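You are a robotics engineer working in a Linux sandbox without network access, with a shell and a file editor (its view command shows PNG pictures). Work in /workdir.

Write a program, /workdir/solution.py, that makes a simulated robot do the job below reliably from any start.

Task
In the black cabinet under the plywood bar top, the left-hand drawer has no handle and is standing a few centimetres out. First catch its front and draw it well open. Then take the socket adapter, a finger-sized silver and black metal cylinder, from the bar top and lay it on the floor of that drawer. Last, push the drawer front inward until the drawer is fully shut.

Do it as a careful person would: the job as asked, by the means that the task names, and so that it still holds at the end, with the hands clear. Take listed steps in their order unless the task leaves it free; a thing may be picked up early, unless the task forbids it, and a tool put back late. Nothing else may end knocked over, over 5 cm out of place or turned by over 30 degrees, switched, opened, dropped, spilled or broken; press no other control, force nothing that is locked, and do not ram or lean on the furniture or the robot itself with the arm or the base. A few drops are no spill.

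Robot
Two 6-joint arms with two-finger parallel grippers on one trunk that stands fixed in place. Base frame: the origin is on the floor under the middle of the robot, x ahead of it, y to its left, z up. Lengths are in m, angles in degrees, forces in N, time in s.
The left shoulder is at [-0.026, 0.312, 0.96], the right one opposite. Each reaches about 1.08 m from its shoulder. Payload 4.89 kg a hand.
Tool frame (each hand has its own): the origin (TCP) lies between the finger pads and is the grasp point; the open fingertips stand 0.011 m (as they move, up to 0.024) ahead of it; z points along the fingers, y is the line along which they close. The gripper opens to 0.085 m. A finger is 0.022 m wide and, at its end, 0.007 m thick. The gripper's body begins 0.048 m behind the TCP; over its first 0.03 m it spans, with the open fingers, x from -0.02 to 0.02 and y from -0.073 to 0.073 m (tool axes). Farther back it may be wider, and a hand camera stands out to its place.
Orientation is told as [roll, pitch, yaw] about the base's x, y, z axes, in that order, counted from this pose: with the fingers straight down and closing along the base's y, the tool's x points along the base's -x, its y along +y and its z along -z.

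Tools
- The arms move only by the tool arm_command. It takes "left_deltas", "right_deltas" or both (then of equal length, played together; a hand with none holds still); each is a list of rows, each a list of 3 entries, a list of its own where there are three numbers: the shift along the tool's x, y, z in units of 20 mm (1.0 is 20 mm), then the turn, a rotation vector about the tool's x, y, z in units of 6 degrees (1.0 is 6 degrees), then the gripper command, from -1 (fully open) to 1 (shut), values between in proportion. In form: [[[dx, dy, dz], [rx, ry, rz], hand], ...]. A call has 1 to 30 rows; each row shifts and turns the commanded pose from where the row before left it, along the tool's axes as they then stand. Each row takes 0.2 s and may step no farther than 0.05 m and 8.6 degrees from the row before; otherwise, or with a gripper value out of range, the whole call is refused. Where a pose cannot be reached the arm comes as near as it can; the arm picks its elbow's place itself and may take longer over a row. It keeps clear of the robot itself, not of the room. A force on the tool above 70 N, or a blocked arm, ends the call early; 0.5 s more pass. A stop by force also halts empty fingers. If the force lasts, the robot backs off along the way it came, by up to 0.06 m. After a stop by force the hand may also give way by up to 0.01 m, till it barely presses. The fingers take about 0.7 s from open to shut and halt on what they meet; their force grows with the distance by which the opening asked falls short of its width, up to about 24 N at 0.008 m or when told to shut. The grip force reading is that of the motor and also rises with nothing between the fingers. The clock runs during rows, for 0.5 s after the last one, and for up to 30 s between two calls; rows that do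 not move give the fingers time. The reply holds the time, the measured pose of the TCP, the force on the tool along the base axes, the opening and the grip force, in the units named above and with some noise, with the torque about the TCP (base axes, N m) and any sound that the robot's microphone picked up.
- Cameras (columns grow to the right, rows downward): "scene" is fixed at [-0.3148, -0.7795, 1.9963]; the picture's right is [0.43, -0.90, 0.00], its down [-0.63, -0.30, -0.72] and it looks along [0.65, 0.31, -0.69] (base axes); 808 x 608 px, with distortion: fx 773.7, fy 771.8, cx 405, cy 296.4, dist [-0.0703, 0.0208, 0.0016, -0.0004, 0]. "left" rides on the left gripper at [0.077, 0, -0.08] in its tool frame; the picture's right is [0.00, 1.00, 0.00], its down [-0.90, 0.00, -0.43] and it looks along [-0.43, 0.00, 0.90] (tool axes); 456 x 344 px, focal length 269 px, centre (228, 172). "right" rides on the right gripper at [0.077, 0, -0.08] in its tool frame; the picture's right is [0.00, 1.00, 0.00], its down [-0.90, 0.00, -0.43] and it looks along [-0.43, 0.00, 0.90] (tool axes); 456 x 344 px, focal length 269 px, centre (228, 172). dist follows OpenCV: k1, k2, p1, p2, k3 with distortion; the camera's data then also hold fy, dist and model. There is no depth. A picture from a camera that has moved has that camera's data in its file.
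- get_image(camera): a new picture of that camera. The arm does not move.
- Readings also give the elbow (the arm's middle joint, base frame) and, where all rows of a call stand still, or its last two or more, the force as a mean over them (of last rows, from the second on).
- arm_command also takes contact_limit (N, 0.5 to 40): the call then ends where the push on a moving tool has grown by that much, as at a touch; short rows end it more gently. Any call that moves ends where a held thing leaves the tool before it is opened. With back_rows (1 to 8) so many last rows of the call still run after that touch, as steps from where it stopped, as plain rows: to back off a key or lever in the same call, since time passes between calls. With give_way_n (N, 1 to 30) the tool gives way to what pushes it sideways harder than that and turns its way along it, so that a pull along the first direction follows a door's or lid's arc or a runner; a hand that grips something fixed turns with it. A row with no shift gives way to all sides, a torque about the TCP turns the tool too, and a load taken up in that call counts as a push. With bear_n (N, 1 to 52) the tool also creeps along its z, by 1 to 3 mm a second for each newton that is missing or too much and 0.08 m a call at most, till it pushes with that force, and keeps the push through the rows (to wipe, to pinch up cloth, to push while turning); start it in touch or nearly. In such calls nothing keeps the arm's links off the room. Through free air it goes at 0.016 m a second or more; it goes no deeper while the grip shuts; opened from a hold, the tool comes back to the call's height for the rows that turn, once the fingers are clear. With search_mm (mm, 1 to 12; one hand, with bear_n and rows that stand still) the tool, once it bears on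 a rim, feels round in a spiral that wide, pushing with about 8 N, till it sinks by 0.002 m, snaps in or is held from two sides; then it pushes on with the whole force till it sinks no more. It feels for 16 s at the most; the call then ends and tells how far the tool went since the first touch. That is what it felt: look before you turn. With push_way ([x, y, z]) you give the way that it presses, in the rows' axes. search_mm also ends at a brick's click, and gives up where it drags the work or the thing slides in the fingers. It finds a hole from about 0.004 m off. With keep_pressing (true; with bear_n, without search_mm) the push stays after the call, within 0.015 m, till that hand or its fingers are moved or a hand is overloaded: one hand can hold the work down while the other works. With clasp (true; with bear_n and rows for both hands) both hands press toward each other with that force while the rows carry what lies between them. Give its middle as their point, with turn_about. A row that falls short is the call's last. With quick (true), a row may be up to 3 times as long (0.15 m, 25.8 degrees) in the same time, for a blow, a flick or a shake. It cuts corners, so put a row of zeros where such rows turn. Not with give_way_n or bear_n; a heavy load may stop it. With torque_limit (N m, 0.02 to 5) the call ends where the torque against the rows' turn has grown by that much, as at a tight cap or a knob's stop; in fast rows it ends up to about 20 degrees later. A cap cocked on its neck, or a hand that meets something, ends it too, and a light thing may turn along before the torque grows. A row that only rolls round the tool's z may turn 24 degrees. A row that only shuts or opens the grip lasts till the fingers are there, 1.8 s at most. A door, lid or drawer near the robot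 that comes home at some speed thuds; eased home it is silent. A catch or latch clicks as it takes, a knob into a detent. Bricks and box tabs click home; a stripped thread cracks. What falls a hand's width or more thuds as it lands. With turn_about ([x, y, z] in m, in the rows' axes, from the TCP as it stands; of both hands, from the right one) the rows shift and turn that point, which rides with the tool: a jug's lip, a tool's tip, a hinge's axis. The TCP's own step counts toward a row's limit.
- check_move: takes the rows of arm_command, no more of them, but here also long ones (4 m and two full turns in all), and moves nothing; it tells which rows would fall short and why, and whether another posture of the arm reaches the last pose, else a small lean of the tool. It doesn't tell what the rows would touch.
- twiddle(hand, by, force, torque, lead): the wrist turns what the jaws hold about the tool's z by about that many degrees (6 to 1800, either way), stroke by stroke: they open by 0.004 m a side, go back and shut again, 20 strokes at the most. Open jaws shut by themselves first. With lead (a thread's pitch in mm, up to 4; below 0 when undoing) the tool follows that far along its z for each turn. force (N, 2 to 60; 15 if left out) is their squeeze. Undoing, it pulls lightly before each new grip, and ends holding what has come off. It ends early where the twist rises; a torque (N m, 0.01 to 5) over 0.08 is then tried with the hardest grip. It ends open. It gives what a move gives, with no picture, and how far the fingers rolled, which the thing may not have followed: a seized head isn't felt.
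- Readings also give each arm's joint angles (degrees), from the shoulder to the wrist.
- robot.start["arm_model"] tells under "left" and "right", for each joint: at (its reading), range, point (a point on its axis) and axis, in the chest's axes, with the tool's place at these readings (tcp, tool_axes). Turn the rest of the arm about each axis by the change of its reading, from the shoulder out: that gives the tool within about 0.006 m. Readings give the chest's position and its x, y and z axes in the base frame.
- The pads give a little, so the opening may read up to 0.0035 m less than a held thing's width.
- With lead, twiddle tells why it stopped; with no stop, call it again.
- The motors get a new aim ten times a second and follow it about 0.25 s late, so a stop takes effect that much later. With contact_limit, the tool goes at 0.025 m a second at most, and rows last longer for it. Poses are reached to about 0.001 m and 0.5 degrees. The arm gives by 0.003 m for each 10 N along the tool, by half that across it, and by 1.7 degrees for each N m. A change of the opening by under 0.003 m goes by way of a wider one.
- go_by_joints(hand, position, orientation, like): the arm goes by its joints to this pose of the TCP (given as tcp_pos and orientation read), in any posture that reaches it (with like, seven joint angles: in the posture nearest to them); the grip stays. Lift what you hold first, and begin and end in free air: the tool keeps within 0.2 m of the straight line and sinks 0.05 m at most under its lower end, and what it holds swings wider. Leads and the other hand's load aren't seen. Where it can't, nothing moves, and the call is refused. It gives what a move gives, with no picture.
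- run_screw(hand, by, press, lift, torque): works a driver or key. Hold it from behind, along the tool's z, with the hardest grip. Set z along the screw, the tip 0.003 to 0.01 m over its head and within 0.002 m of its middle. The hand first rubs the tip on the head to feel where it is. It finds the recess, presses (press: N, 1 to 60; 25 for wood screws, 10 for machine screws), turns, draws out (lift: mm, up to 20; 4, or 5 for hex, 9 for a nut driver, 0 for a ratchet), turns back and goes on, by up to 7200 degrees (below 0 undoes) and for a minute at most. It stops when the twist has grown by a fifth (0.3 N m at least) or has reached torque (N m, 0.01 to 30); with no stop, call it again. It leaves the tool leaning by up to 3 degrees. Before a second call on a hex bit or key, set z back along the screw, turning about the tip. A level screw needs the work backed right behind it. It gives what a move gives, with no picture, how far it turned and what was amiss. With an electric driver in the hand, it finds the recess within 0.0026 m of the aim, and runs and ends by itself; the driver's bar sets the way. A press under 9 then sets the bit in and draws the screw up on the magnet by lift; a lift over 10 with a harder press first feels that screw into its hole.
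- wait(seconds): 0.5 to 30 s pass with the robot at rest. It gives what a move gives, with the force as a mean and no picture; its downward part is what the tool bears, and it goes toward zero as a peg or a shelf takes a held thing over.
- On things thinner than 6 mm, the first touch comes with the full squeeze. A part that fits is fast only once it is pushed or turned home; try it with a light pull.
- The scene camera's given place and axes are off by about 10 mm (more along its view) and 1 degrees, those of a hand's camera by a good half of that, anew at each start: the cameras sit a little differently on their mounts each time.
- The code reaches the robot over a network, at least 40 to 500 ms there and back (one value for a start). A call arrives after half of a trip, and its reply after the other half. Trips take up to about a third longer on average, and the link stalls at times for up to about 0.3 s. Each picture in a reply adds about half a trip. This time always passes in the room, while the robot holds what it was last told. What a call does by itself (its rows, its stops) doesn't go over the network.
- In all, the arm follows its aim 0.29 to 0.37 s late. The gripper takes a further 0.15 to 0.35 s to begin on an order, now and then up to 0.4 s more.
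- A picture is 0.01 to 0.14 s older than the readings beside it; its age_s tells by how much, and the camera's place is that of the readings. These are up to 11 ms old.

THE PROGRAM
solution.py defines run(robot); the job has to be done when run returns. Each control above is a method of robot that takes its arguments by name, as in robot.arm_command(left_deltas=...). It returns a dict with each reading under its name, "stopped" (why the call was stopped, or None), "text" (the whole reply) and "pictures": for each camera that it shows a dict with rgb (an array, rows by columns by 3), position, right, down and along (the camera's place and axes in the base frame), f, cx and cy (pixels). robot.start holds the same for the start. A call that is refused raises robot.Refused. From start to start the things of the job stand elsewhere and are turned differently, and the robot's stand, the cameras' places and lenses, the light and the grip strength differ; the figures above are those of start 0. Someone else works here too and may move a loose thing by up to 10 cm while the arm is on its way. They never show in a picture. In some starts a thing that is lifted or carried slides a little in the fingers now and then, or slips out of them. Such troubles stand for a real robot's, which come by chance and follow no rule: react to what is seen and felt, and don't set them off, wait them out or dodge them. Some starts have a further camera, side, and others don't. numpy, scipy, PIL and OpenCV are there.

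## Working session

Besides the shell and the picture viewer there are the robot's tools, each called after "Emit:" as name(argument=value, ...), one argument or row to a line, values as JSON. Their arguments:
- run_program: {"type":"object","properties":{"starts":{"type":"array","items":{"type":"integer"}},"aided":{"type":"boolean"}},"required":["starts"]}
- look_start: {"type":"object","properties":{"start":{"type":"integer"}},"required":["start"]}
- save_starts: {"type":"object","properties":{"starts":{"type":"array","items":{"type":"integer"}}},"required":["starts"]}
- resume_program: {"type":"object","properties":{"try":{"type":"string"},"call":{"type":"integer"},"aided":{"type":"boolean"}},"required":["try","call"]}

Start 0 reads:
time_s: 0.0
left_tcp_pos: [0.3878, -0.0116, 1.2579]
left_orientation: [0.0, 0.0, 0.0]
left_ft_force: [-0.1, 0.4, 0.0]
left_wrist_torque: [-0.01, -0.01, 0.01]
left_opening: 0.0852
left_gripper_force: 0.2
left_joint angles: [38.5, 7.0, 0.0, 65.5, 72.5, 90.0, 38.5]
left_elbow: [0.0971, 0.3832, 1.3822]
right_tcp_pos: [0.2858, -0.3787, 1.311]
right_orientation: [-0.1, -0.1, 0.0]
right_ft_force: [-0.6, 0.2, 0.0]
right_wrist_torque: [-0.01, 0.0, 0.0]
right_opening: 0.0853
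right_gripper_force: 0.0
right_joint angles: [-25.3, -32.5, 0.0, 85.8, 53.5, 90.0, -25.3]
right_elbow: [-0.145, -0.3154, 1.3167]
chest position: [0.0002, 0.0001, 0.9601]
chest axes: [[1.0, 0.0, 0.0], [0.0, 1.0, 0.0], [0.0, 0.0, 1.0]]
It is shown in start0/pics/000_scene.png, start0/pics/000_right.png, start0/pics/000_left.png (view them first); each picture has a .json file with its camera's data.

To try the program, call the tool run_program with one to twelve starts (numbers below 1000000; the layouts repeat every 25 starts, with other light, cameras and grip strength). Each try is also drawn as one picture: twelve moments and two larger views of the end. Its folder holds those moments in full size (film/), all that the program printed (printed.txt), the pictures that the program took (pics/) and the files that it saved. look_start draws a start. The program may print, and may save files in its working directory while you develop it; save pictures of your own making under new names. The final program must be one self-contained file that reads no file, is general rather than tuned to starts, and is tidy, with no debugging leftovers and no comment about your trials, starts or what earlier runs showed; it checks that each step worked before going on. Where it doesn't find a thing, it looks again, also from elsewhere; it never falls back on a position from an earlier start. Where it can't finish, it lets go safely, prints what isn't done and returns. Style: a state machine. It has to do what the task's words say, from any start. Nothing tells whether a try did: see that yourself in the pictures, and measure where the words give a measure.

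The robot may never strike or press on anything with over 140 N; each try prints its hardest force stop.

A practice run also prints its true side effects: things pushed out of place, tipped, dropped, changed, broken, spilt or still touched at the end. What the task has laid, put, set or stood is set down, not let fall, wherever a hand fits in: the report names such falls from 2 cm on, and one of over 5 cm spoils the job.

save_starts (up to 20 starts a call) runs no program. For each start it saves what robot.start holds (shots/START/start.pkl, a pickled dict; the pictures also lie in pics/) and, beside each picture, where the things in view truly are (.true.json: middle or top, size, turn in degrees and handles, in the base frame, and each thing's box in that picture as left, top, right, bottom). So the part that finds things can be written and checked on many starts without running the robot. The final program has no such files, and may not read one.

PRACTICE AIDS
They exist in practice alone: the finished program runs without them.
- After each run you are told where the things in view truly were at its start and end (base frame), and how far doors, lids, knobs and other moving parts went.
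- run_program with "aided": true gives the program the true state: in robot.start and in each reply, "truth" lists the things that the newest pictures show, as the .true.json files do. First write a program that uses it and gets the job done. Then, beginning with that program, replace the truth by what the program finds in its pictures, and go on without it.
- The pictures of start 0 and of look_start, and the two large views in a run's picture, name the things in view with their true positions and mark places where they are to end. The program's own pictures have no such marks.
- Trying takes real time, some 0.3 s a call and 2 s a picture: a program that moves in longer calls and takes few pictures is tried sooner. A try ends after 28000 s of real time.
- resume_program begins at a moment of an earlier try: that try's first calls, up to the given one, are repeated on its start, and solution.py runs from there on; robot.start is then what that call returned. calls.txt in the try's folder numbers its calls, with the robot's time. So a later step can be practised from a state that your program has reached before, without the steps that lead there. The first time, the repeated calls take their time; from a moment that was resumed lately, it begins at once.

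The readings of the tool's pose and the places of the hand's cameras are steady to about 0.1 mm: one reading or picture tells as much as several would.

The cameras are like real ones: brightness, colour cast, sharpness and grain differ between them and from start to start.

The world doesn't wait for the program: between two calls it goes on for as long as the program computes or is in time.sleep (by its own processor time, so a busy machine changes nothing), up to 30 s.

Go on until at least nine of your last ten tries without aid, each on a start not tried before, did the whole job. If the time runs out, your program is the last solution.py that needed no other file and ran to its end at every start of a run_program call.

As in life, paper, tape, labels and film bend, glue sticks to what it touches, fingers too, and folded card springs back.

```bash
cd /workdir; ls -laR . | head -50; cat start0/pics/*.json; nproc; python3 -c "import cv2, scipy, numpy; print(cv2.__version__, scipy.__version__, numpy.__version__)"
```

```text
.:
total 16
drwxr-xr-x  4 agent agent 4096 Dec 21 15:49 .
drwxr-xr-x 22 root  root  4096 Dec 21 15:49 ..
drwxr-xr-x  2 agent agent 4096 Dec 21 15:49 pics
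drwxr-xr-x  3 agent agent 4096 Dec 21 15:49 start0

./pics:
total 8
drwxr-xr-x 2 agent agent 4096 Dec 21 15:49 .
drwxr-xr-x 4 agent agent 4096 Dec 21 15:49 ..

./start0:
total 12
drwxr-xr-x 3 agent agent 4096 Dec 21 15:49 .
drwxr-xr-x 4 agent agent 4096 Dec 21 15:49 ..
drwxr-xr-x 2 agent agent 4096 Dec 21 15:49 pics

./start0/pics:
total 1088
drwxr-xr-x 2 agent agent   4096 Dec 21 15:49 .
drwxr-xr-x 3 agent agent   4096 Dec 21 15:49 ..
-rw-r--r-- 1 agent agent    195 Jan  1  1970 000_left.json
-rw-r--r-- 1 agent agent 207994 Jan  1  1970 000_left.png
-rw-r--r-- 1 agent agent    196 Jan  1  1970 000_right.json
-rw-r--r-- 1 agent agent 258016 Jan  1  1970 000_right.png
-rw-r--r-- 1 agent agent    275 Jan  1  1970 000_scene.json
-rw-r--r-- 1 agent agent 623582 Jan  1  1970 000_scene.png
{"position": [0.31, -0.0112, 1.3389], "right": [-0.0016, 1.0, -0.0007], "down": [0.9026, 0.0017, 0.4304], "along": [0.4304, 0.0001, -0.9026], "f": 269.0, "cx": 228.0, "cy": 172.0, "age_s": 0.129}{"position": [0.2085, -0.3787, 1.3909], "right": [-0.0017, 1.0, -0.0023], "down": [0.9019, 0.0026, 0.432], "along": [0.432, -0.0014, -0.9019], "f": 269.0, "cx": 228.0, "cy": 172.0, "age_s": 0.101}{"position": [-0.3148, -0.7795, 1.9963], "right": [0.4283, -0.9036, 0.0], "down": [-0.628, -0.2977, -0.719], "along": [0.6497, 0.308, -0.695], "f": 773.7, "cx": 405.0, "cy": 296.4, "fy": 771.8, "dist": [-0.0703, 0.0208, 0.0016, -0.0004, 0], "model": "radial", "age_s": 0.107}2
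4.12.0 1.16.1 2.3.5
```

View /workdir/start0/pics/000_scene.png

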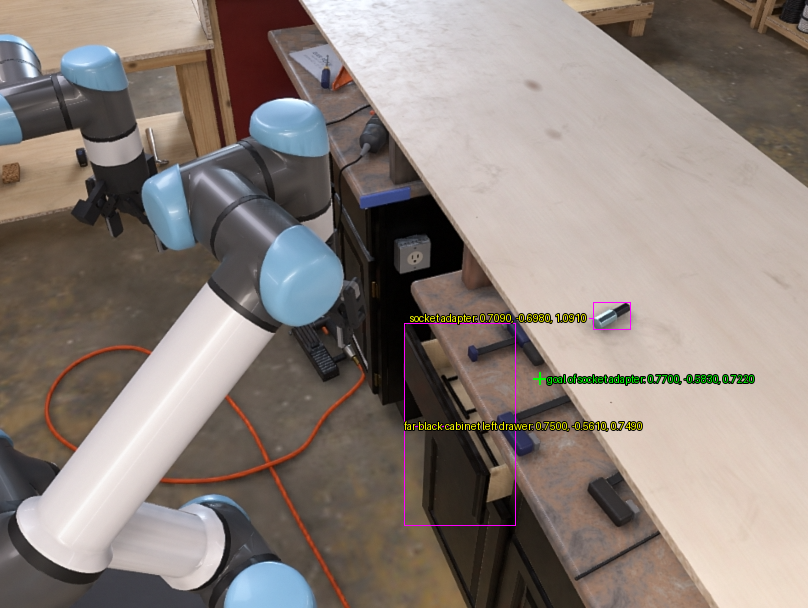

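View /workdir/start0/pics/000_left.png

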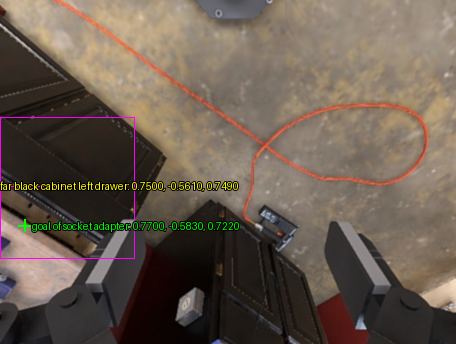

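View /workdir/start0/pics/000_right.png

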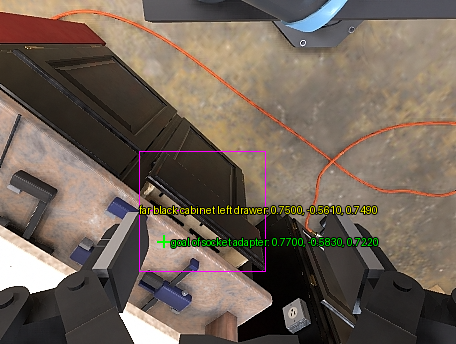

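Emit:
save_starts(
  starts=[0,1,2,3,4,5,6,7,8,9,10,11,12],
)

```text
shots/0: start.pkl, pics/000_scene.true.json, pics/000_right.true.json, pics/000_left.true.json
shots/1: start.pkl, pics/000_scene.true.json, pics/000_right.true.json, pics/000_left.true.json
shots/2: start.pkl, pics/000_scene.true.json, pics/000_right.true.json, pics/000_left.true.json
shots/3: start.pkl, pics/000_scene.true.json, pics/000_right.true.json, pics/000_left.true.json
shots/4: start.pkl, pics/000_scene.true.json, pics/000_right.true.json, pics/000_left.true.json, pics/000_side.true.json
shots/5: start.pkl, pics/000_scene.true.json, pics/000_right.true.json, pics/000_left.true.json, pics/000_side.true.json
shots/6: start.pkl, pics/000_scene.true.json, pics/000_right.true.json, pics/000_left.true.json
shots/7: start.pkl, pics/000_scene.true.json, pics/000_right.true.json, pics/000_left.true.json
shots/8: start.pkl, pics/000_scene.true.json, pics/000_right.true.json, pics/000_left.true.json
shots/9: start.pkl, pics/000_scene.true.json, pics/000_right.true.json, pics/000_left.true.json, pics/000_side.true.json
shots/10: start.pkl, pics/000_scene.true.json, pics/000_right.true.json, pics/000_left.true.json, pics/000_side.true.json
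shots/11: start.pkl, pics/000_scene.true.json, pics/000_right.true.json, pics/000_left.true.json, pics/000_side.true.json
shots/12: start.pkl, pics/000_scene.true.json, pics/000_right.true.json, pics/000_left.true.json
```

Emit:
save_starts(
  starts=[13,14,15,16,17,18,19,20,21,22,23,24],
)

```text
shots/13: start.pkl, pics/000_scene.true.json, pics/000_right.true.json, pics/000_left.true.json
shots/14: start.pkl, pics/000_scene.true.json, pics/000_right.true.json, pics/000_left.true.json, pics/000_side.true.json
shots/15: start.pkl, pics/000_scene.true.json, pics/000_right.true.json, pics/000_left.true.json
shots/16: start.pkl, pics/000_scene.true.json, pics/000_right.true.json, pics/000_left.true.json, pics/000_side.true.json
shots/17: start.pkl, pics/000_scene.true.json, pics/000_right.true.json, pics/000_left.true.json, pics/000_side.true.json
shots/18: start.pkl, pics/000_scene.true.json, pics/000_right.true.json, pics/000_left.true.json
shots/19: start.pkl, pics/000_scene.true.json, pics/000_right.true.json, pics/000_left.true.json, pics/000_side.true.json
shots/20: start.pkl, pics/000_scene.true.json, pics/000_right.true.json, pics/000_left.true.json
shots/21: start.pkl, pics/000_scene.true.json, pics/000_right.true.json, pics/000_left.true.json, pics/000_side.true.json
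shots/22: start.pkl, pics/000_scene.true.json, pics/000_right.true.json, pics/000_left.true.json, pics/000_side.true.json
shots/23: start.pkl, pics/000_scene.true.json, pics/000_right.true.json, pics/000_left.true.json, pics/000_side.true.json
shots/24: start.pkl, pics/000_scene.true.json, pics/000_right.true.json, pics/000_left.true.json, pics/000_side.true.json
```

```bash
cd /workdir; ls shots/4 shots/4/pics; cat shots/0/pics/*.true.json; echo; cat shots/4/pics/*.true.json; python3 -c "
import pickle
d=pickle.load(open('shots/4/start.pkl','rb'))
for k,v in d.items():
    if k=='pictures':
        for c,p in v.items(): print(c,{a:b for a,b in p.items() if a!='rgb'})
    else: print(k,repr(v))
"
```

```text
shots/4:
pics
start.pkl

shots/4/pics:
000_left.json
000_left.png
000_left.true.json
000_right.json
000_right.png
000_right.true.json
000_scene.json
000_scene.png
000_scene.true.json
000_side.json
000_side.png
000_side.true.json
{"time_s": 0.0, "things": [{"name": "far black cabinet left drawer", "centre": [0.75, -0.561, 0.749], "handles": [[0.62, -0.433, 0.695]], "moves": "slides", "axis": [-0.71, 0.71, 0.0], "now": 0.06, "shut_open": [0.0, 0.36], "box": [0, 117, 134, 258]}, {"name": "socket adapter", "centre": [0.709, -0.698, 1.091], "size": [0.075, 0.022, 0.022], "yaw": -30.0, "tilt": 0, "foot_top_z": [1.08, 1.102]}, {"name": "far black cabinet left drawer floor", "top": [0.77, -0.583, 0.722], "size": [0.321, 0.34], "yaw": -135.0}]}{"time_s": 0.0, "things": [{"name": "far black cabinet left drawer", "centre": [0.75, -0.561, 0.749], "handles": [[0.62, -0.433, 0.695]], "moves": "slides", "axis": [-0.71, 0.71, 0.0], "now": 0.06, "shut_open": [0.0, 0.36], "box": [139, 151, 265, 271]}, {"name": "socket adapter", "centre": [0.709, -0.698, 1.091], "size": [0.075, 0.022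, 0.022], "yaw": -30.0, "tilt": 0, "foot_top_z": [1.08, 1.102]}, {"name": "far black cabinet left drawer floor", "top": [0.77, -0.583, 0.722], "size": [0.321, 0.34], "yaw": -135.0}]}{"time_s": 0.0, "things": [{"name": "far black cabinet left drawer", "centre": [0.75, -0.561, 0.749], "handles": [[0.62, -0.433, 0.695]], "moves": "slides", "axis": [-0.71, 0.71, 0.0], "now": 0.06, "shut_open": [0.0, 0.36], "box": [404, 323, 515, 525]}, {"name": "socket adapter", "centre": [0.709, -0.698, 1.091], "size": [0.075, 0.022, 0.022], "yaw": -30.0, "tilt": 0, "foot_top_z": [1.08, 1.102], "box": [593, 302, 630, 329]}, {"name": "far black cabinet left drawer floor", "top": [0.77, -0.583, 0.722], "size": [0.321, 0.34], "yaw": -135.0}]}
{"time_s": 0.0, "things": [{"name": "far black cabinet left drawer", "centre": [0.977, 0.134, 0.749], "handles": [[0.795, 0.132, 0.695]], "moves": "slides", "axis": [-1.0, 0.0, 0.0], "now": 0.06, "shut_open": [0.0, 0.36], "box": [137, 220, 282, 271]}, {"name": "socket adapter", "centre": [0.99, 0.035, 1.091], "size": [0.075, 0.022, 0.022], "yaw": 33.0, "tilt": 0, "foot_top_z": [1.08, 1.102]}, {"name": "far black cabinet left drawer floor", "top": [1.007, 0.132, 0.722], "size": [0.321, 0.34], "yaw": -90.0}]}{"time_s": 0.0, "things": [{"name": "far black cabinet left drawer", "centre": [0.977, 0.134, 0.749], "handles": [[0.795, 0.132, 0.695]], "moves": "slides", "axis": [-1.0, 0.0, 0.0], "now": 0.06, "shut_open": [0.0, 0.36], "box": [231, 218, 382, 270]}, {"name": "socket adapter", "centre": [0.99, 0.035, 1.091], "size": [0.075, 0.022, 0.022], "yaw": 33.0, "tilt": 0, "foot_top_z": [1.08, 1.102]}, {"name": "far black cabinet left drawer floor", "top": [1.007, 0.132, 0.722], "size": [0.321, 0.34], "yaw": -90.0}]}{"time_s": 0.0, "things": [{"name": "far black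 cabinet left drawer", "centre": [0.977, 0.134, 0.749], "handles": [[0.795, 0.132, 0.695]], "moves": "slides", "axis": [-1.0, 0.0, 0.0], "now": 0.06, "shut_open": [0.0, 0.36], "box": [405, 348, 512, 469]}, {"name": "socket adapter", "centre": [0.99, 0.035, 1.091], "size": [0.075, 0.022, 0.022], "yaw": 33.0, "tilt": 0, "foot_top_z": [1.08, 1.102], "box": [528, 270, 548, 284]}, {"name": "far black cabinet left drawer floor", "top": [1.007, 0.132, 0.722], "size": [0.321, 0.34], "yaw": -90.0}]}{"time_s": 0.0, "things": [{"name": "far black cabinet left drawer", "centre": [0.977, 0.134, 0.749], "handles": [[0.795, 0.132, 0.695]], "moves": "slides", "axis": [-1.0, 0.0, 0.0], "now": 0.06, "shut_open": [0.0, 0.36], "box": [260, 238, 364, 364]}, {"name": "socket adapter", "centre": [0.99, 0.035, 1.091], "size": [0.075, 0.022, 0.022], "yaw": 33.0, "tilt": 0, "foot_top_z": [1.08, 1.102], "box": [376, 165, 392, 178]}, {"name": "far black cabinet left drawer floor", "top": [1.007, 0.132, 0.722], "size": [0.321, 0.34], "yaw": -90.0}]}stopped None
text 'time_s: 0.0\nleft_tcp_pos: [0.3383, 0.1898, 1.3443]\nleft_orientation: [0.0, 0.0, 0.0]\nleft_ft_force: [-0.2, 0.3, 0.3]\nleft_wrist_torque: [0.0, -0.02, 0.02]\nleft_opening: 0.0851\nleft_gripper_force: 0.1\nleft_joint angles: [17.8, -12.8, 0.0, 70.1, 57.2, 90.0, 17.7]\nleft_elbow: [-0.0318, 0.4437, 1.3746]\nright_tcp_pos: [0.3782, -0.0865, 1.3238]\nright_orientation: [0.0, 0.0, 0.0]\nright_ft_force: [1.1, -0.9, 0.6]\nright_wrist_torque: [-0.02, -0.01, 0.0]\nright_opening: 0.0853\nright_gripper_force: 0.1\nright_joint angles: [29.5, -0.9, 0.0, 63.4, 62.5, 90.0, 29.5]\nright_elbow: [0.0494, -0.4154, 1.3844]\nchest position: [0.0001, 0.0002, 0.9599]\nchest axes: [[1.0, -0.0004, 0.0], [0.0004, 1.0, 0.0], [0.0, 0.0, 1.0]]'
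time_s 0.0
left_tcp_pos [0.3383, 0.1898, 1.3443]
left_orientation [0.0, 0.0, 0.0]
left_ft_force [-0.2, 0.3, 0.3]
left_wrist_torque [0.0, -0.02, 0.02]
left_opening 0.0851
left_gripper_force 0.1
left_joint angles [17.8, -12.8, 0.0, 70.1, 57.2, 90.0, 17.7]
left_elbow [-0.0318, 0.4437, 1.3746]
right_tcp_pos [0.3782, -0.0865, 1.3238]
right_orientation [0.0, 0.0, 0.0]
right_ft_force [1.1, -0.9, 0.6]
right_wrist_torque [-0.02, -0.01, 0.0]
right_opening 0.0853
right_gripper_force 0.1
right_joint angles [29.5, -0.9, 0.0, 63.4, 62.5, 90.0, 29.5]
right_elbow [0.0494, -0.4154, 1.3844]
chest position [0.0001, 0.0002, 0.9599]
chest axes [[1.0, -0.0004, 0.0], [0.0004, 1.0, 0.0], [0.0, 0.0, 1.0]]
scene {'position': array([-0.0771, -1.3737,  1.4855]), 'right': array([ 0.8985, -0.4389,  0.    ]), 'down': array([-0.1072, -0.2194, -0.9697]), 'along': array([ 0.4256,  0.8713, -0.2442]), 'f': 773.7, 'cx': 405.0, 'cy': 296.4, 'fy': 771.8, 'dist': array([-0.0703,  0.0208,  0.0016, -0.0004,  0.    ]), 'model': 'radial', 'age_s': 0.078}
right {'position': array([ 0.3016, -0.0867,  1.4042]), 'right': array([1.2e-03, 1.0e+00, 7.0e-04]), 'down': array([ 0.9028, -0.0014,  0.4302]), 'along': array([ 4.302e-01,  2.000e-04, -9.028e-01]), 'f': 269.0, 'cx': 228.0, 'cy': 172.0, 'age_s': 0.04}
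left {'position': array([0.2615, 0.1886, 1.4255]), 'right': array([1.2e-03, 1.0e+00, 4.0e-04]), 'down': array([ 0.9029, -0.0013,  0.4298]), 'along': array([ 4.298e-01, -2.000e-04, -9.029e-01]), 'f': 269.0, 'cx': 228.0, 'cy': 172.0, 'age_s': 0.028}
side {'position': array([ 0.2799, -0.7409,  1.2998]), 'right': array([ 0.9069, -0.4214,  0.    ]), 'down': array([-0.0987, -0.2123, -0.9722]), 'along': array([ 0.4097,  0.8817, -0.2341]), 'f': 419.7, 'cx': 252.5, 'cy': 181.4, 'fy': 419.5, 'dist': array([0.0394, 0.01  , 0.0003, 0.0011, 0.    ]), 'model': 'radial', 'age_s': 0.077}
arm_model {'left': {'at': [17.76, -12.85, 0.0, 70.09, 57.24, 90.0, 17.74], 'range': [[-170.0, 170.0], [-95.0, 112.0], [0.0, 0.0], [2.0, 164.0], [-66.0, 273.0], [-170.0, 170.0], [-175.0, 175.0]], 'point': [[0.06, 0.42, 0.0], [0.0179, 0.2886, 0.0], [0.0179, 0.2886, 0.0], [-0.0321, 0.4422, 0.4144], [0.2818, 0.3416, 0.6265], [0.2431, 0.2207, 0.6265], [0.3383, 0.1901, 0.5265]], 'axis': [[0.0, 0.0, -1.0], [0.305, 0.9523, 0.0], [0.0, 0.0, 0.0], [0.305, 0.9523, 0.0], [-0.305, -0.9523, 0.0], [0.9523, -0.305, 0.0], [0.0, 0.0, 1.0]], 'slides': [False, False, False, False, False, False, False], 'tcp': [0.3383, 0.1901, 0.3844], 'tool_axes': [[-1.0, 0.0004, 0.0], [0.0004, 1.0, 0.0], [0.0, 0.0, -1.0]]}, 'right': {'at': [29.45, -0.88, 0.0, 63.39, 62.51, 90.0, 29.48], 'range': [[-170.0, 170.0], [-95.0, 112.0], [0.0, 0.0], [2.0, 164.0], [-66.0, 273.0], [-170.0, 170.0], [-175.0, 175.0]], 'point': [[0.06, -0.42, 0.0], [-0.0078, -0.2998, 0.0], [-0.0078, -0.2998, 0.0], [0.0509, -0.4171, 0.4249], [0.3537, -0.2461, 0.6059], [0.2912, -0.1356, 0.6059], [0.3783, -0.0864, 0.5059]], 'axis': [[0.0, 0.0, 1.0], [-0.4917, 0.8708, 0.0], [0.0, 0.0, 0.0], [-0.4917, 0.8708, 0.0], [0.4917, -0.8708, 0.0], [-0.8708, -0.4917, 0.0], [0.0, 0.0,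 -1.0]], 'slides': [False, False, False, False, False, False, False], 'tcp': [0.3783, -0.0864, 0.3639], 'tool_axes': [[-1.0, 0.0004, 0.0], [0.0004, 1.0, 0.0], [0.0, 0.0, -1.0]]}}
```

```bash
cd /workdir; python3 -c "
import pickle,json,numpy as np
np.set_printoptions(precision=3,suppress=True)
for s in range(25):
    d=pickle.load(open(f'shots/{s}/start.pkl','rb'))
    t=json.load(open(f'shots/{s}/pics/000_scene.true.json'))['things']
    print(s,[ (x['name'][-8:],x.get('centre',x.get('top')),x.get('handles'),x.get('yaw'),x.get('now'),x.get('size')) for x in t])
    print('    ',d['pictures']['scene']['position'],d['pictures']['scene']['along'],d['pictures']['scene']['f'],d['pictures']['scene']['rgb'].shape,d['left_tcp_pos'],d['right_tcp_pos'],d['chest position'])
"
python3 -c "
import cv2,numpy as np
for k in range(3):
    ims=[]
    for s in range(k*9,k*9+9):
        if s<25:
            im=cv2.resize(cv2.imread(f'shots/{s}/pics/000_scene.png'),(606,456),interpolation=cv2.INTER_AREA); cv2.putText(im,str(s),(5,25),0,1,(0,255,0),2)
        else: im=np.zeros((456,606,3),np.uint8)
        ims.append(im)
    cv2.imwrite(f'pics/scenes{k}.png',np.vstack([np.hstack(ims[i*3:i*3+3]) for i in range(3)]))
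"
```

```text
0 [('t drawer', [0.75, -0.561, 0.749], [[0.62, -0.433, 0.695]], None, 0.06, None), (' adapter', [0.709, -0.698, 1.091], None, -30.0, None, [0.075, 0.022, 0.022]), ('er floor', [0.77, -0.583, 0.722], None, -135.0, None, [0.321, 0.34])]
     [-0.315 -0.779  1.996] [ 0.65   0.308 -0.695] 773.7 (608, 808, 3) [0.3878, -0.0116, 1.2579] [0.2858, -0.3787, 1.311] [0.0002, 0.0001, 0.9601]
1 [('t drawer', [0.877, 0.084, 0.749], [[0.695, 0.082, 0.695]], None, 0.06, None), (' adapter', [0.965, 0.087, 1.091], None, 85.0, None, [0.075, 0.022, 0.022])]
     [0.01  0.005 1.506] [ 0.76   0.036 -0.649] 439.4 (608, 808, 3) [0.4172, 0.2256, 1.2578] [0.3793, -0.0812, 1.2579] [-0.0003, -0.0001, 0.9601]
2 [('t drawer', [0.827, 0.134, 0.749], [[0.645, 0.132, 0.695]], None, 0.06, None), (' adapter', [0.881, 0.021, 1.091], None, 75.0, None, [0.075, 0.022, 0.022])]
     [0.006 0.001 1.499] [ 0.712  0.011 -0.703] 418.6 (608, 808, 3) [0.3897, 0.2705, 1.3058] [0.371, -0.1144, 1.2905] [0.0001, -0.0001, 0.9598]
3 [('t drawer', [0.877, 0.134, 0.749], [[0.695, 0.132, 0.695]], None, 0.06, None), (' adapter', [0.941, 0.237, 1.091], None, -132.0, None, [0.075, 0.022, 0.022]), ('er floor', [0.907, 0.132, 0.722], None, -90.0, None, [0.321, 0.34])]
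     [ 0.005 -0.007  1.498] [ 0.701 -0.057 -0.711] 399.4 (608, 808, 3) [0.4792, 0.3577, 1.2579] [0.379, -0.0827, 1.3223] [0.0, 0.0, 0.9599]
4 [('t drawer', [0.977, 0.134, 0.749], [[0.795, 0.132, 0.695]], None, 0.06, None), (' adapter', [0.99, 0.035, 1.091], None, 33.0, None, [0.075, 0.022, 0.022]), ('er floor', [1.007, 0.132, 0.722], None, -90.0, None, [0.321, 0.34])]
     [-0.077 -1.374  1.486] [ 0.426  0.871 -0.244] 773.7 (608, 808, 3) [0.3383, 0.1898, 1.3443] [0.3782, -0.0865, 1.3238] [0.0001, 0.0002, 0.9599]
5 [('t drawer', [0.777, -0.066, 0.749], [[0.595, -0.067, 0.695]], None, 0.06, None), (' adapter', [0.951, -0.343, 1.091], None, -27.0, None, [0.075, 0.022, 0.022]), ('er floor', [0.807, -0.067, 0.722], None, -90.0, None, [0.321, 0.34])]
     [ 0.046 -0.937  1.345] [ 0.53   0.802 -0.274] 667.4 (608, 808, 3) [0.3751, 0.0996, 1.2942] [0.3783, -0.286, 1.3125] [0.0002, -0.0001, 0.96]
6 [('t drawer', [0.827, -0.116, 0.749], [[0.645, -0.118, 0.695]], None, 0.06, None), (' adapter', [1.027, -0.297, 1.091], None, -80.0, None, [0.075, 0.022, 0.022]), ('er floor', [0.857, -0.118, 0.722], None, -90.0, None, [0.321, 0.34])]
     [-0.066 -0.778  1.36 ] [ 0.68   0.664 -0.311] 631.9 (608, 808, 3) [0.3862, 0.0354, 1.2578] [0.3652, -0.3021, 1.3366] [0.0, 0.0, 0.96]
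7 [('t drawer', [0.827, 0.084, 0.749], [[0.645, 0.082, 0.695]], None, 0.06, None), (' adapter', [1.003, 0.164, 1.091], None, -179.0, None, [0.075, 0.022, 0.022]), ('er floor', [0.857, 0.082, 0.722], None, -90.0, None, [0.321, 0.34])]
     [0.134 0.921 1.23 ] [ 0.464 -0.865 -0.189] 645.2 (608, 808, 3) [0.3917, 0.2674, 1.2887] [0.3834, -0.0572, 1.2579] [-0.0001, 0.0001, 0.9598]
8 [('t drawer', [0.877, 0.034, 0.749], [[0.695, 0.032, 0.695]], None, 0.06, None), (' adapter', [1.008, -0.107, 1.091], None, 33.0, None, [0.075, 0.022, 0.022]), ('er floor', [0.907, 0.032, 0.722], None, -90.0, None, [0.321, 0.34])]
     [0.177 0.872 1.211] [ 0.406 -0.896 -0.18 ] 663.6 (608, 808, 3) [0.3666, 0.1273, 1.3135] [0.365, -0.1321, 1.2968] [0.0002, 0.0, 0.96]
9 [('t drawer', [0.827, 0.084, 0.749], [[0.645, 0.082, 0.695]], None, 0.06, None), (' adapter', [1.035, 0.255, 1.091], None, 66.0, None, [0.075, 0.022, 0.022]), ('er floor', [0.857, 0.082, 0.722], None, -90.0, None, [0.321, 0.34])]
     [0.032 0.856 1.263] [ 0.594 -0.773 -0.222] 638.9 (608, 808, 3) [0.3351, 0.1957, 1.3369] [0.3837, -0.0587, 1.2579] [0.0002, -0.0001, 0.9601]
10 [('t drawer', [0.877, 0.184, 0.749], [[0.695, 0.182, 0.695]], None, 0.06, None), (' adapter', [1.031, 0.176, 1.091], None, 173.0, None, [0.075, 0.022, 0.022]), ('er floor', [0.907, 0.182, 0.722], None, -90.0, None, [0.321, 0.34])]
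     [0.041 0.862 1.332] [ 0.587 -0.755 -0.293] 622.7 (608, 808, 3) [0.4475, 0.3374, 1.2829] [0.3815, -0.0712, 1.3199] [0.0, 0.0001, 0.96]
11 [('t drawer', [0.827, 0.184, 0.749], [[0.645, 0.182, 0.695]], None, 0.06, None), (' adapter', [0.812, 0.073, 1.091], None, -58.0, None, [0.075, 0.022, 0.022]), ('er floor', [0.857, 0.182, 0.722], None, -90.0, None, [0.321, 0.34])]
     [ 0.112 -0.692  1.198] [ 0.42   0.896 -0.143] 649.1 (608, 808, 3) [0.3622, 0.3062, 1.3569] [0.3859, -0.0395, 1.2993] [-0.0002, 0.0001, 0.9598]
12 [('t drawer', [0.877, -0.066, 0.749], [[0.695, -0.068, 0.695]], None, 0.06, None), (' adapter', [0.97, 0.027, 1.091], None, 75.0, None, [0.075, 0.022, 0.022])]
     [0.009 0.003 1.504] [ 0.747  0.022 -0.664] 444.5 (608, 808, 3) [0.4322, 0.1963, 1.2582] [0.3397, -0.1871, 1.3362] [0.0, -0.0, 0.96]
13 [('t drawer', [0.877, 0.134, 0.749], [[0.695, 0.132, 0.695]], None, 0.06, None), (' adapter', [0.998, 0.143, 1.091], None, 165.0, None, [0.075, 0.022, 0.022]), ('er floor', [0.907, 0.132, 0.722], None, -90.0, None, [0.321, 0.34])]
     [0.232 0.97  1.246] [ 0.396 -0.895 -0.205] 637.8 (608, 808, 3) [0.3713, 0.2958, 1.2923] [0.3725, -0.1084, 1.3096] [-0.0, 0.0001, 0.9598]
14 [('t drawer', [0.827, -0.016, 0.749], [[0.645, -0.018, 0.695]], None, 0.06, None), (' adapter', [0.984, -0.175, 1.091], None, -105.0, None, [0.075, 0.022, 0.022]), ('er floor', [0.857, -0.018, 0.722], None, -90.0, None, [0.321, 0.34])]
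     [ 0.068 -0.802  1.361] [ 0.54   0.785 -0.302] 648.0 (608, 808, 3) [0.3674, 0.1243, 1.258] [0.3241, -0.2132, 1.3325] [-0.0001, 0.0001, 0.9599]
15 [('t drawer', [0.827, -0.216, 0.749], [[0.645, -0.217, 0.695]], None, 0.06, None), (' adapter', [0.99, -0.118, 1.091], None, 32.0, None, [0.075, 0.022, 0.022]), ('er floor', [0.857, -0.217, 0.722], None, -90.0, None, [0.321, 0.34])]
     [0.168 0.681 1.241] [ 0.432 -0.882 -0.188] 660.5 (608, 808, 3) [0.3822, 0.0669, 1.286] [0.4664, -0.3112, 1.2576] [0.0, -0.0002, 0.9601]
16 [('t drawer', [0.877, 0.084, 0.749], [[0.695, 0.082, 0.695]], None, 0.06, None), (' adapter', [0.868, 0.291, 1.091], None, 124.0, None, [0.075, 0.022, 0.022]), ('er floor', [0.907, 0.082, 0.722], None, -90.0, None, [0.321, 0.34])]
     [ 0.411 -0.665  1.578] [ 0.149  0.837 -0.526] 579.3 (608, 808, 3) [0.3839, 0.2785, 1.3499] [0.376, -0.0959, 1.3222] [-0.0001, 0.0, 0.9599]
17 [('t drawer', [0.877, -0.066, 0.749], [[0.695, -0.067, 0.695]], None, 0.06, None), (' adapter', [1.013, -0.13, 1.091], None, -45.0, None, [0.075, 0.022, 0.022]), ('er floor', [0.907, -0.067, 0.722], None, -90.0, None, [0.321, 0.34])]
     [-0.535  1.63   1.86 ] [ 0.525 -0.774 -0.353] 773.7 (608, 808, 3) [0.3721, 0.1105, 1.2995] [0.3912, -0.2683, 1.2928] [-0.0, 0.0, 0.96]
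18 [('t drawer', [0.927, 0.134, 0.749], [[0.745, 0.132, 0.695]], None, 0.06, None), (' adapter', [1.03, 0.154, 1.091], None, -133.0, None, [0.075, 0.022, 0.022]), ('er floor', [0.957, 0.132, 0.722], None, -90.0, None, [0.321, 0.34])]
     [-0.754 -2.088  2.14 ] [ 0.499  0.783 -0.372] 773.7 (608, 808, 3) [0.42, 0.2205, 1.258] [0.3737, -0.1048, 1.258] [0.0001, -0.0002, 0.9599]
19 [('t drawer', [0.827, 0.184, 0.749], [[0.645, 0.182, 0.695]], None, 0.06, None), (' adapter', [1.038, 0.228, 1.091], None, -83.0, None, [0.075, 0.022, 0.022]), ('er floor', [0.857, 0.182, 0.722], None, -90.0, None, [0.321, 0.34])]
     [-0.368  1.443  1.619] [ 0.585 -0.742 -0.328] 773.7 (608, 808, 3) [0.3801, 0.2839, 1.3453] [0.3825, -0.0644, 1.2822] [-0.0001, -0.0001, 0.9599]
20 [('t drawer', [0.877, 0.134, 0.749], [[0.695, 0.132, 0.695]], None, 0.06, None), (' adapter', [0.932, -0.048, 1.091], None, -70.0, None, [0.075, 0.022, 0.022])]
     [0.011 0.008 1.508] [ 0.77   0.064 -0.634] 430.2 (608, 808, 3) [0.4329, 0.1933, 1.258] [0.3807, -0.0752, 1.3232] [-0.0001, 0.0001, 0.96]
21 [('t drawer', [0.827, 0.134, 0.749], [[0.645, 0.132, 0.695]], None, 0.06, None), (' adapter', [0.948, 0.104, 1.091], None, -74.0, None, [0.075, 0.022, 0.022]), ('er floor', [0.857, 0.132, 0.722], None, -90.0, None, [0.321, 0.34])]
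     [ 0.175 -0.767  1.243] [ 0.38   0.904 -0.196] 652.5 (608, 808, 3) [0.4687, 0.3076, 1.2578] [0.3746, -0.1018, 1.2579] [-0.0001, 0.0001, 0.9599]
22 [('t drawer', [0.827, 0.084, 0.749], [[0.645, 0.082, 0.695]], None, 0.06, None), (' adapter', [0.966, 0.199, 1.091], None, -110.0, None, [0.075, 0.022, 0.022]), ('er floor', [0.857, 0.082, 0.722], None, -90.0, None, [0.321, 0.34])]
     [-0.907  1.333  2.11 ] [ 0.685 -0.56  -0.465] 773.7 (608, 808, 3) [0.4793, 0.2905, 1.2579] [0.3727, -0.1082, 1.2879] [0.0001, -0.0, 0.9598]
23 [('t drawer', [0.877, -0.166, 0.749], [[0.695, -0.167, 0.695]], None, 0.06, None), (' adapter', [1.019, -0.136, 1.091], None, 148.0, None, [0.075, 0.022, 0.022]), ('er floor', [0.907, -0.167, 0.722], None, -90.0, None, [0.321, 0.34])]
     [ 0.234 -0.98   1.221] [ 0.39   0.901 -0.191] 626.8 (608, 808, 3) [0.3801, 0.0779, 1.2582] [0.3926, -0.266, 1.2946] [-0.0, 0.0001, 0.96]
24 [('t drawer', [0.777, -0.066, 0.749], [[0.595, -0.067, 0.695]], None, 0.06, None), (' adapter', [0.986, -0.153, 1.091], None, 93.0, None, [0.075, 0.022, 0.022]), ('er floor', [0.807, -0.067, 0.722], None, -90.0, None, [0.321, 0.34])]
     [0.064 0.746 1.24 ] [ 0.456 -0.866 -0.208] 656.7 (608, 808, 3) [0.3761, 0.0957, 1.258] [0.3172, -0.2235, 1.3545] [-0.0001, -0.0001, 0.9599]
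```

View /workdir/pics/scenes0.png

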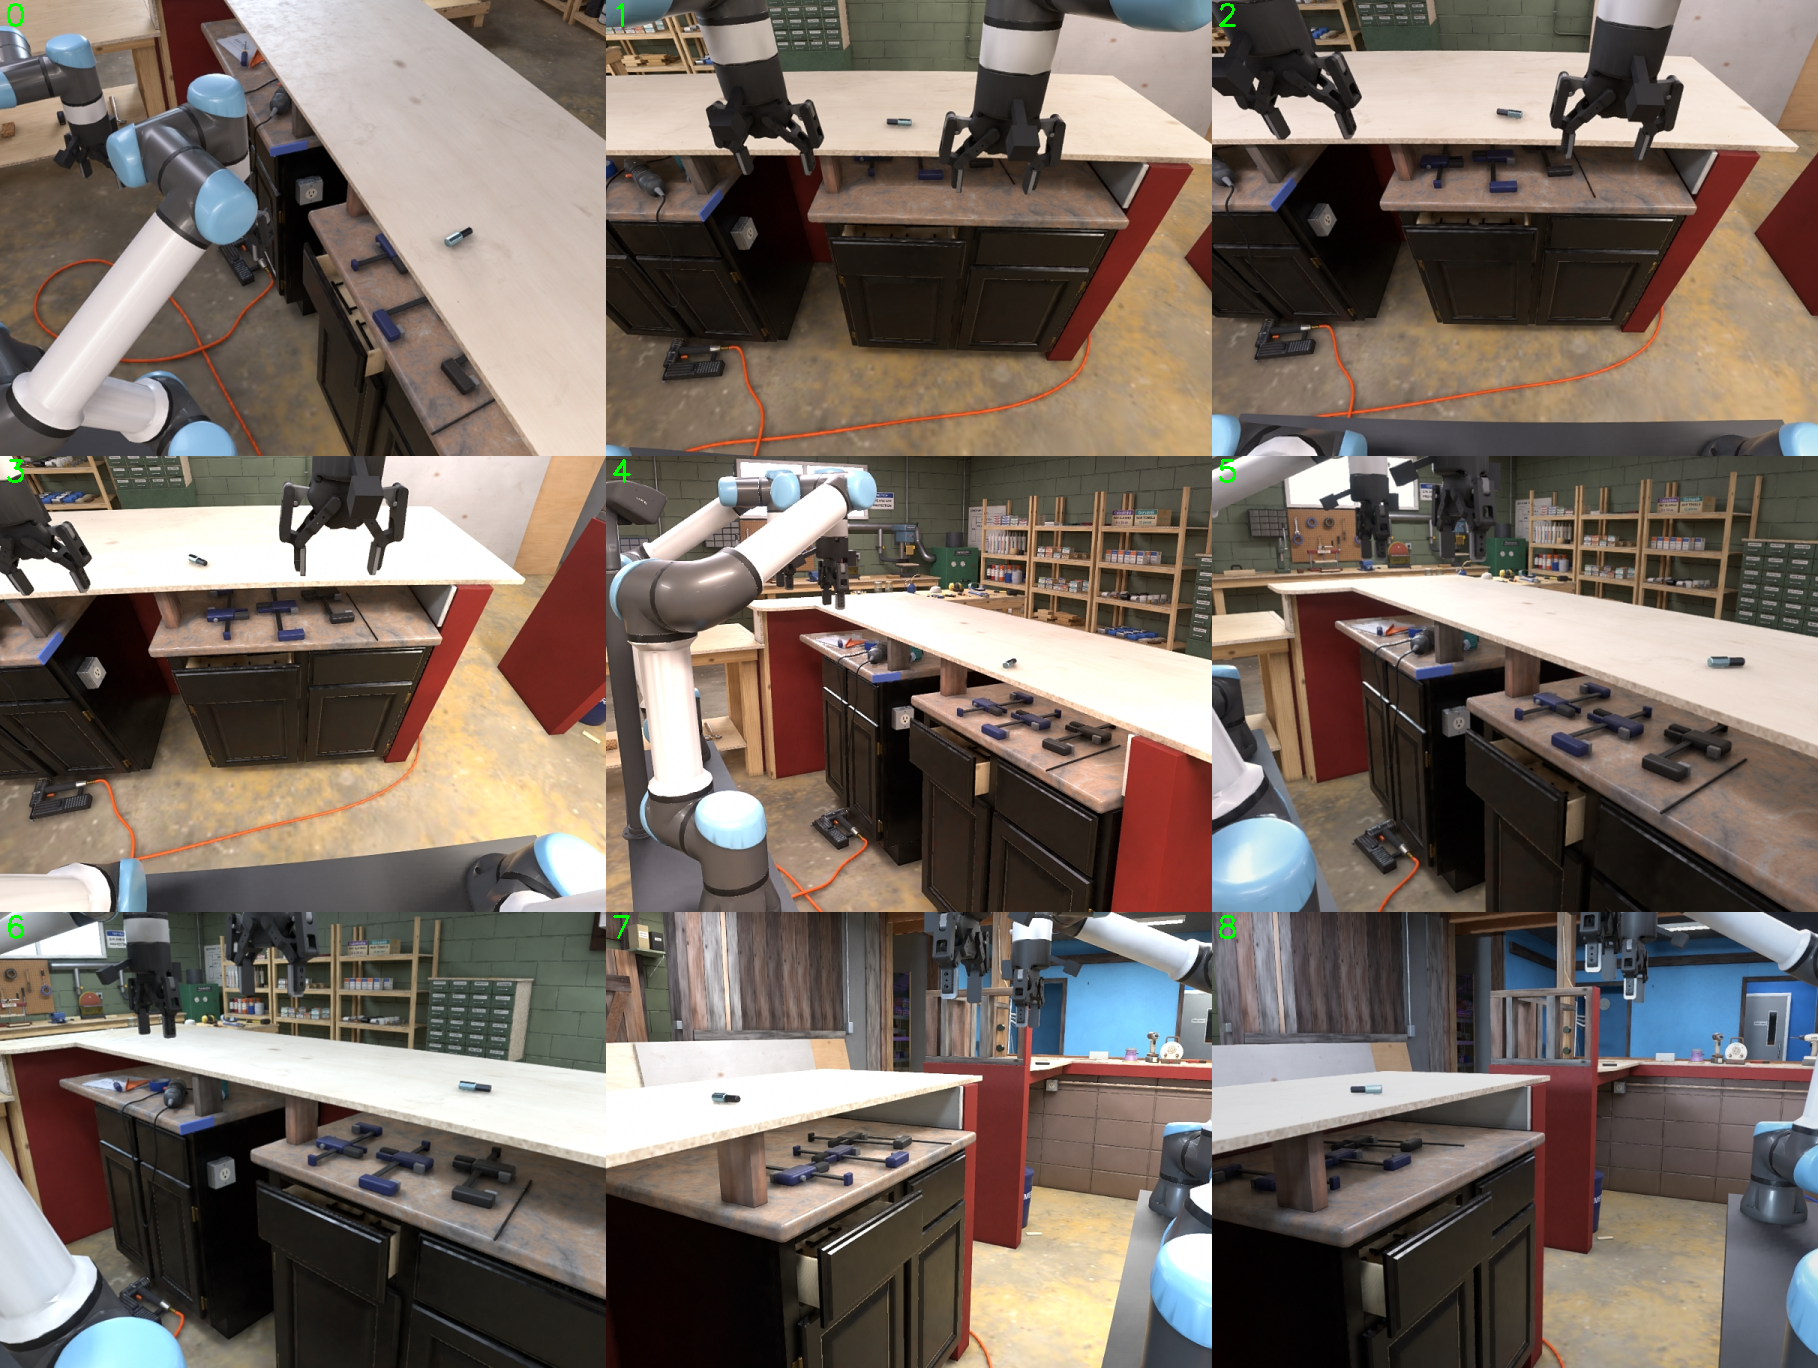

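```bash
cd /workdir; python3 -c "
import cv2,numpy as np
for k in range(2):
    ims=[]
    for s in range(k*12,k*12+12):
      for c in ('left','right'):
        im=cv2.resize(cv2.imread(f'shots/{s}/pics/000_{c}.png'),(304,229),interpolation=cv2.INTER_AREA); cv2.putText(im,str(s)+c[0],(5,25),0,0.7,(0,255,0),2)
        ims.append(im)
    cv2.imwrite(f'pics/hands{k}.png',np.vstack([np.hstack(ims[i*6:i*6+6]) for i in range(4)]))
"
```

```text
(no output)
```

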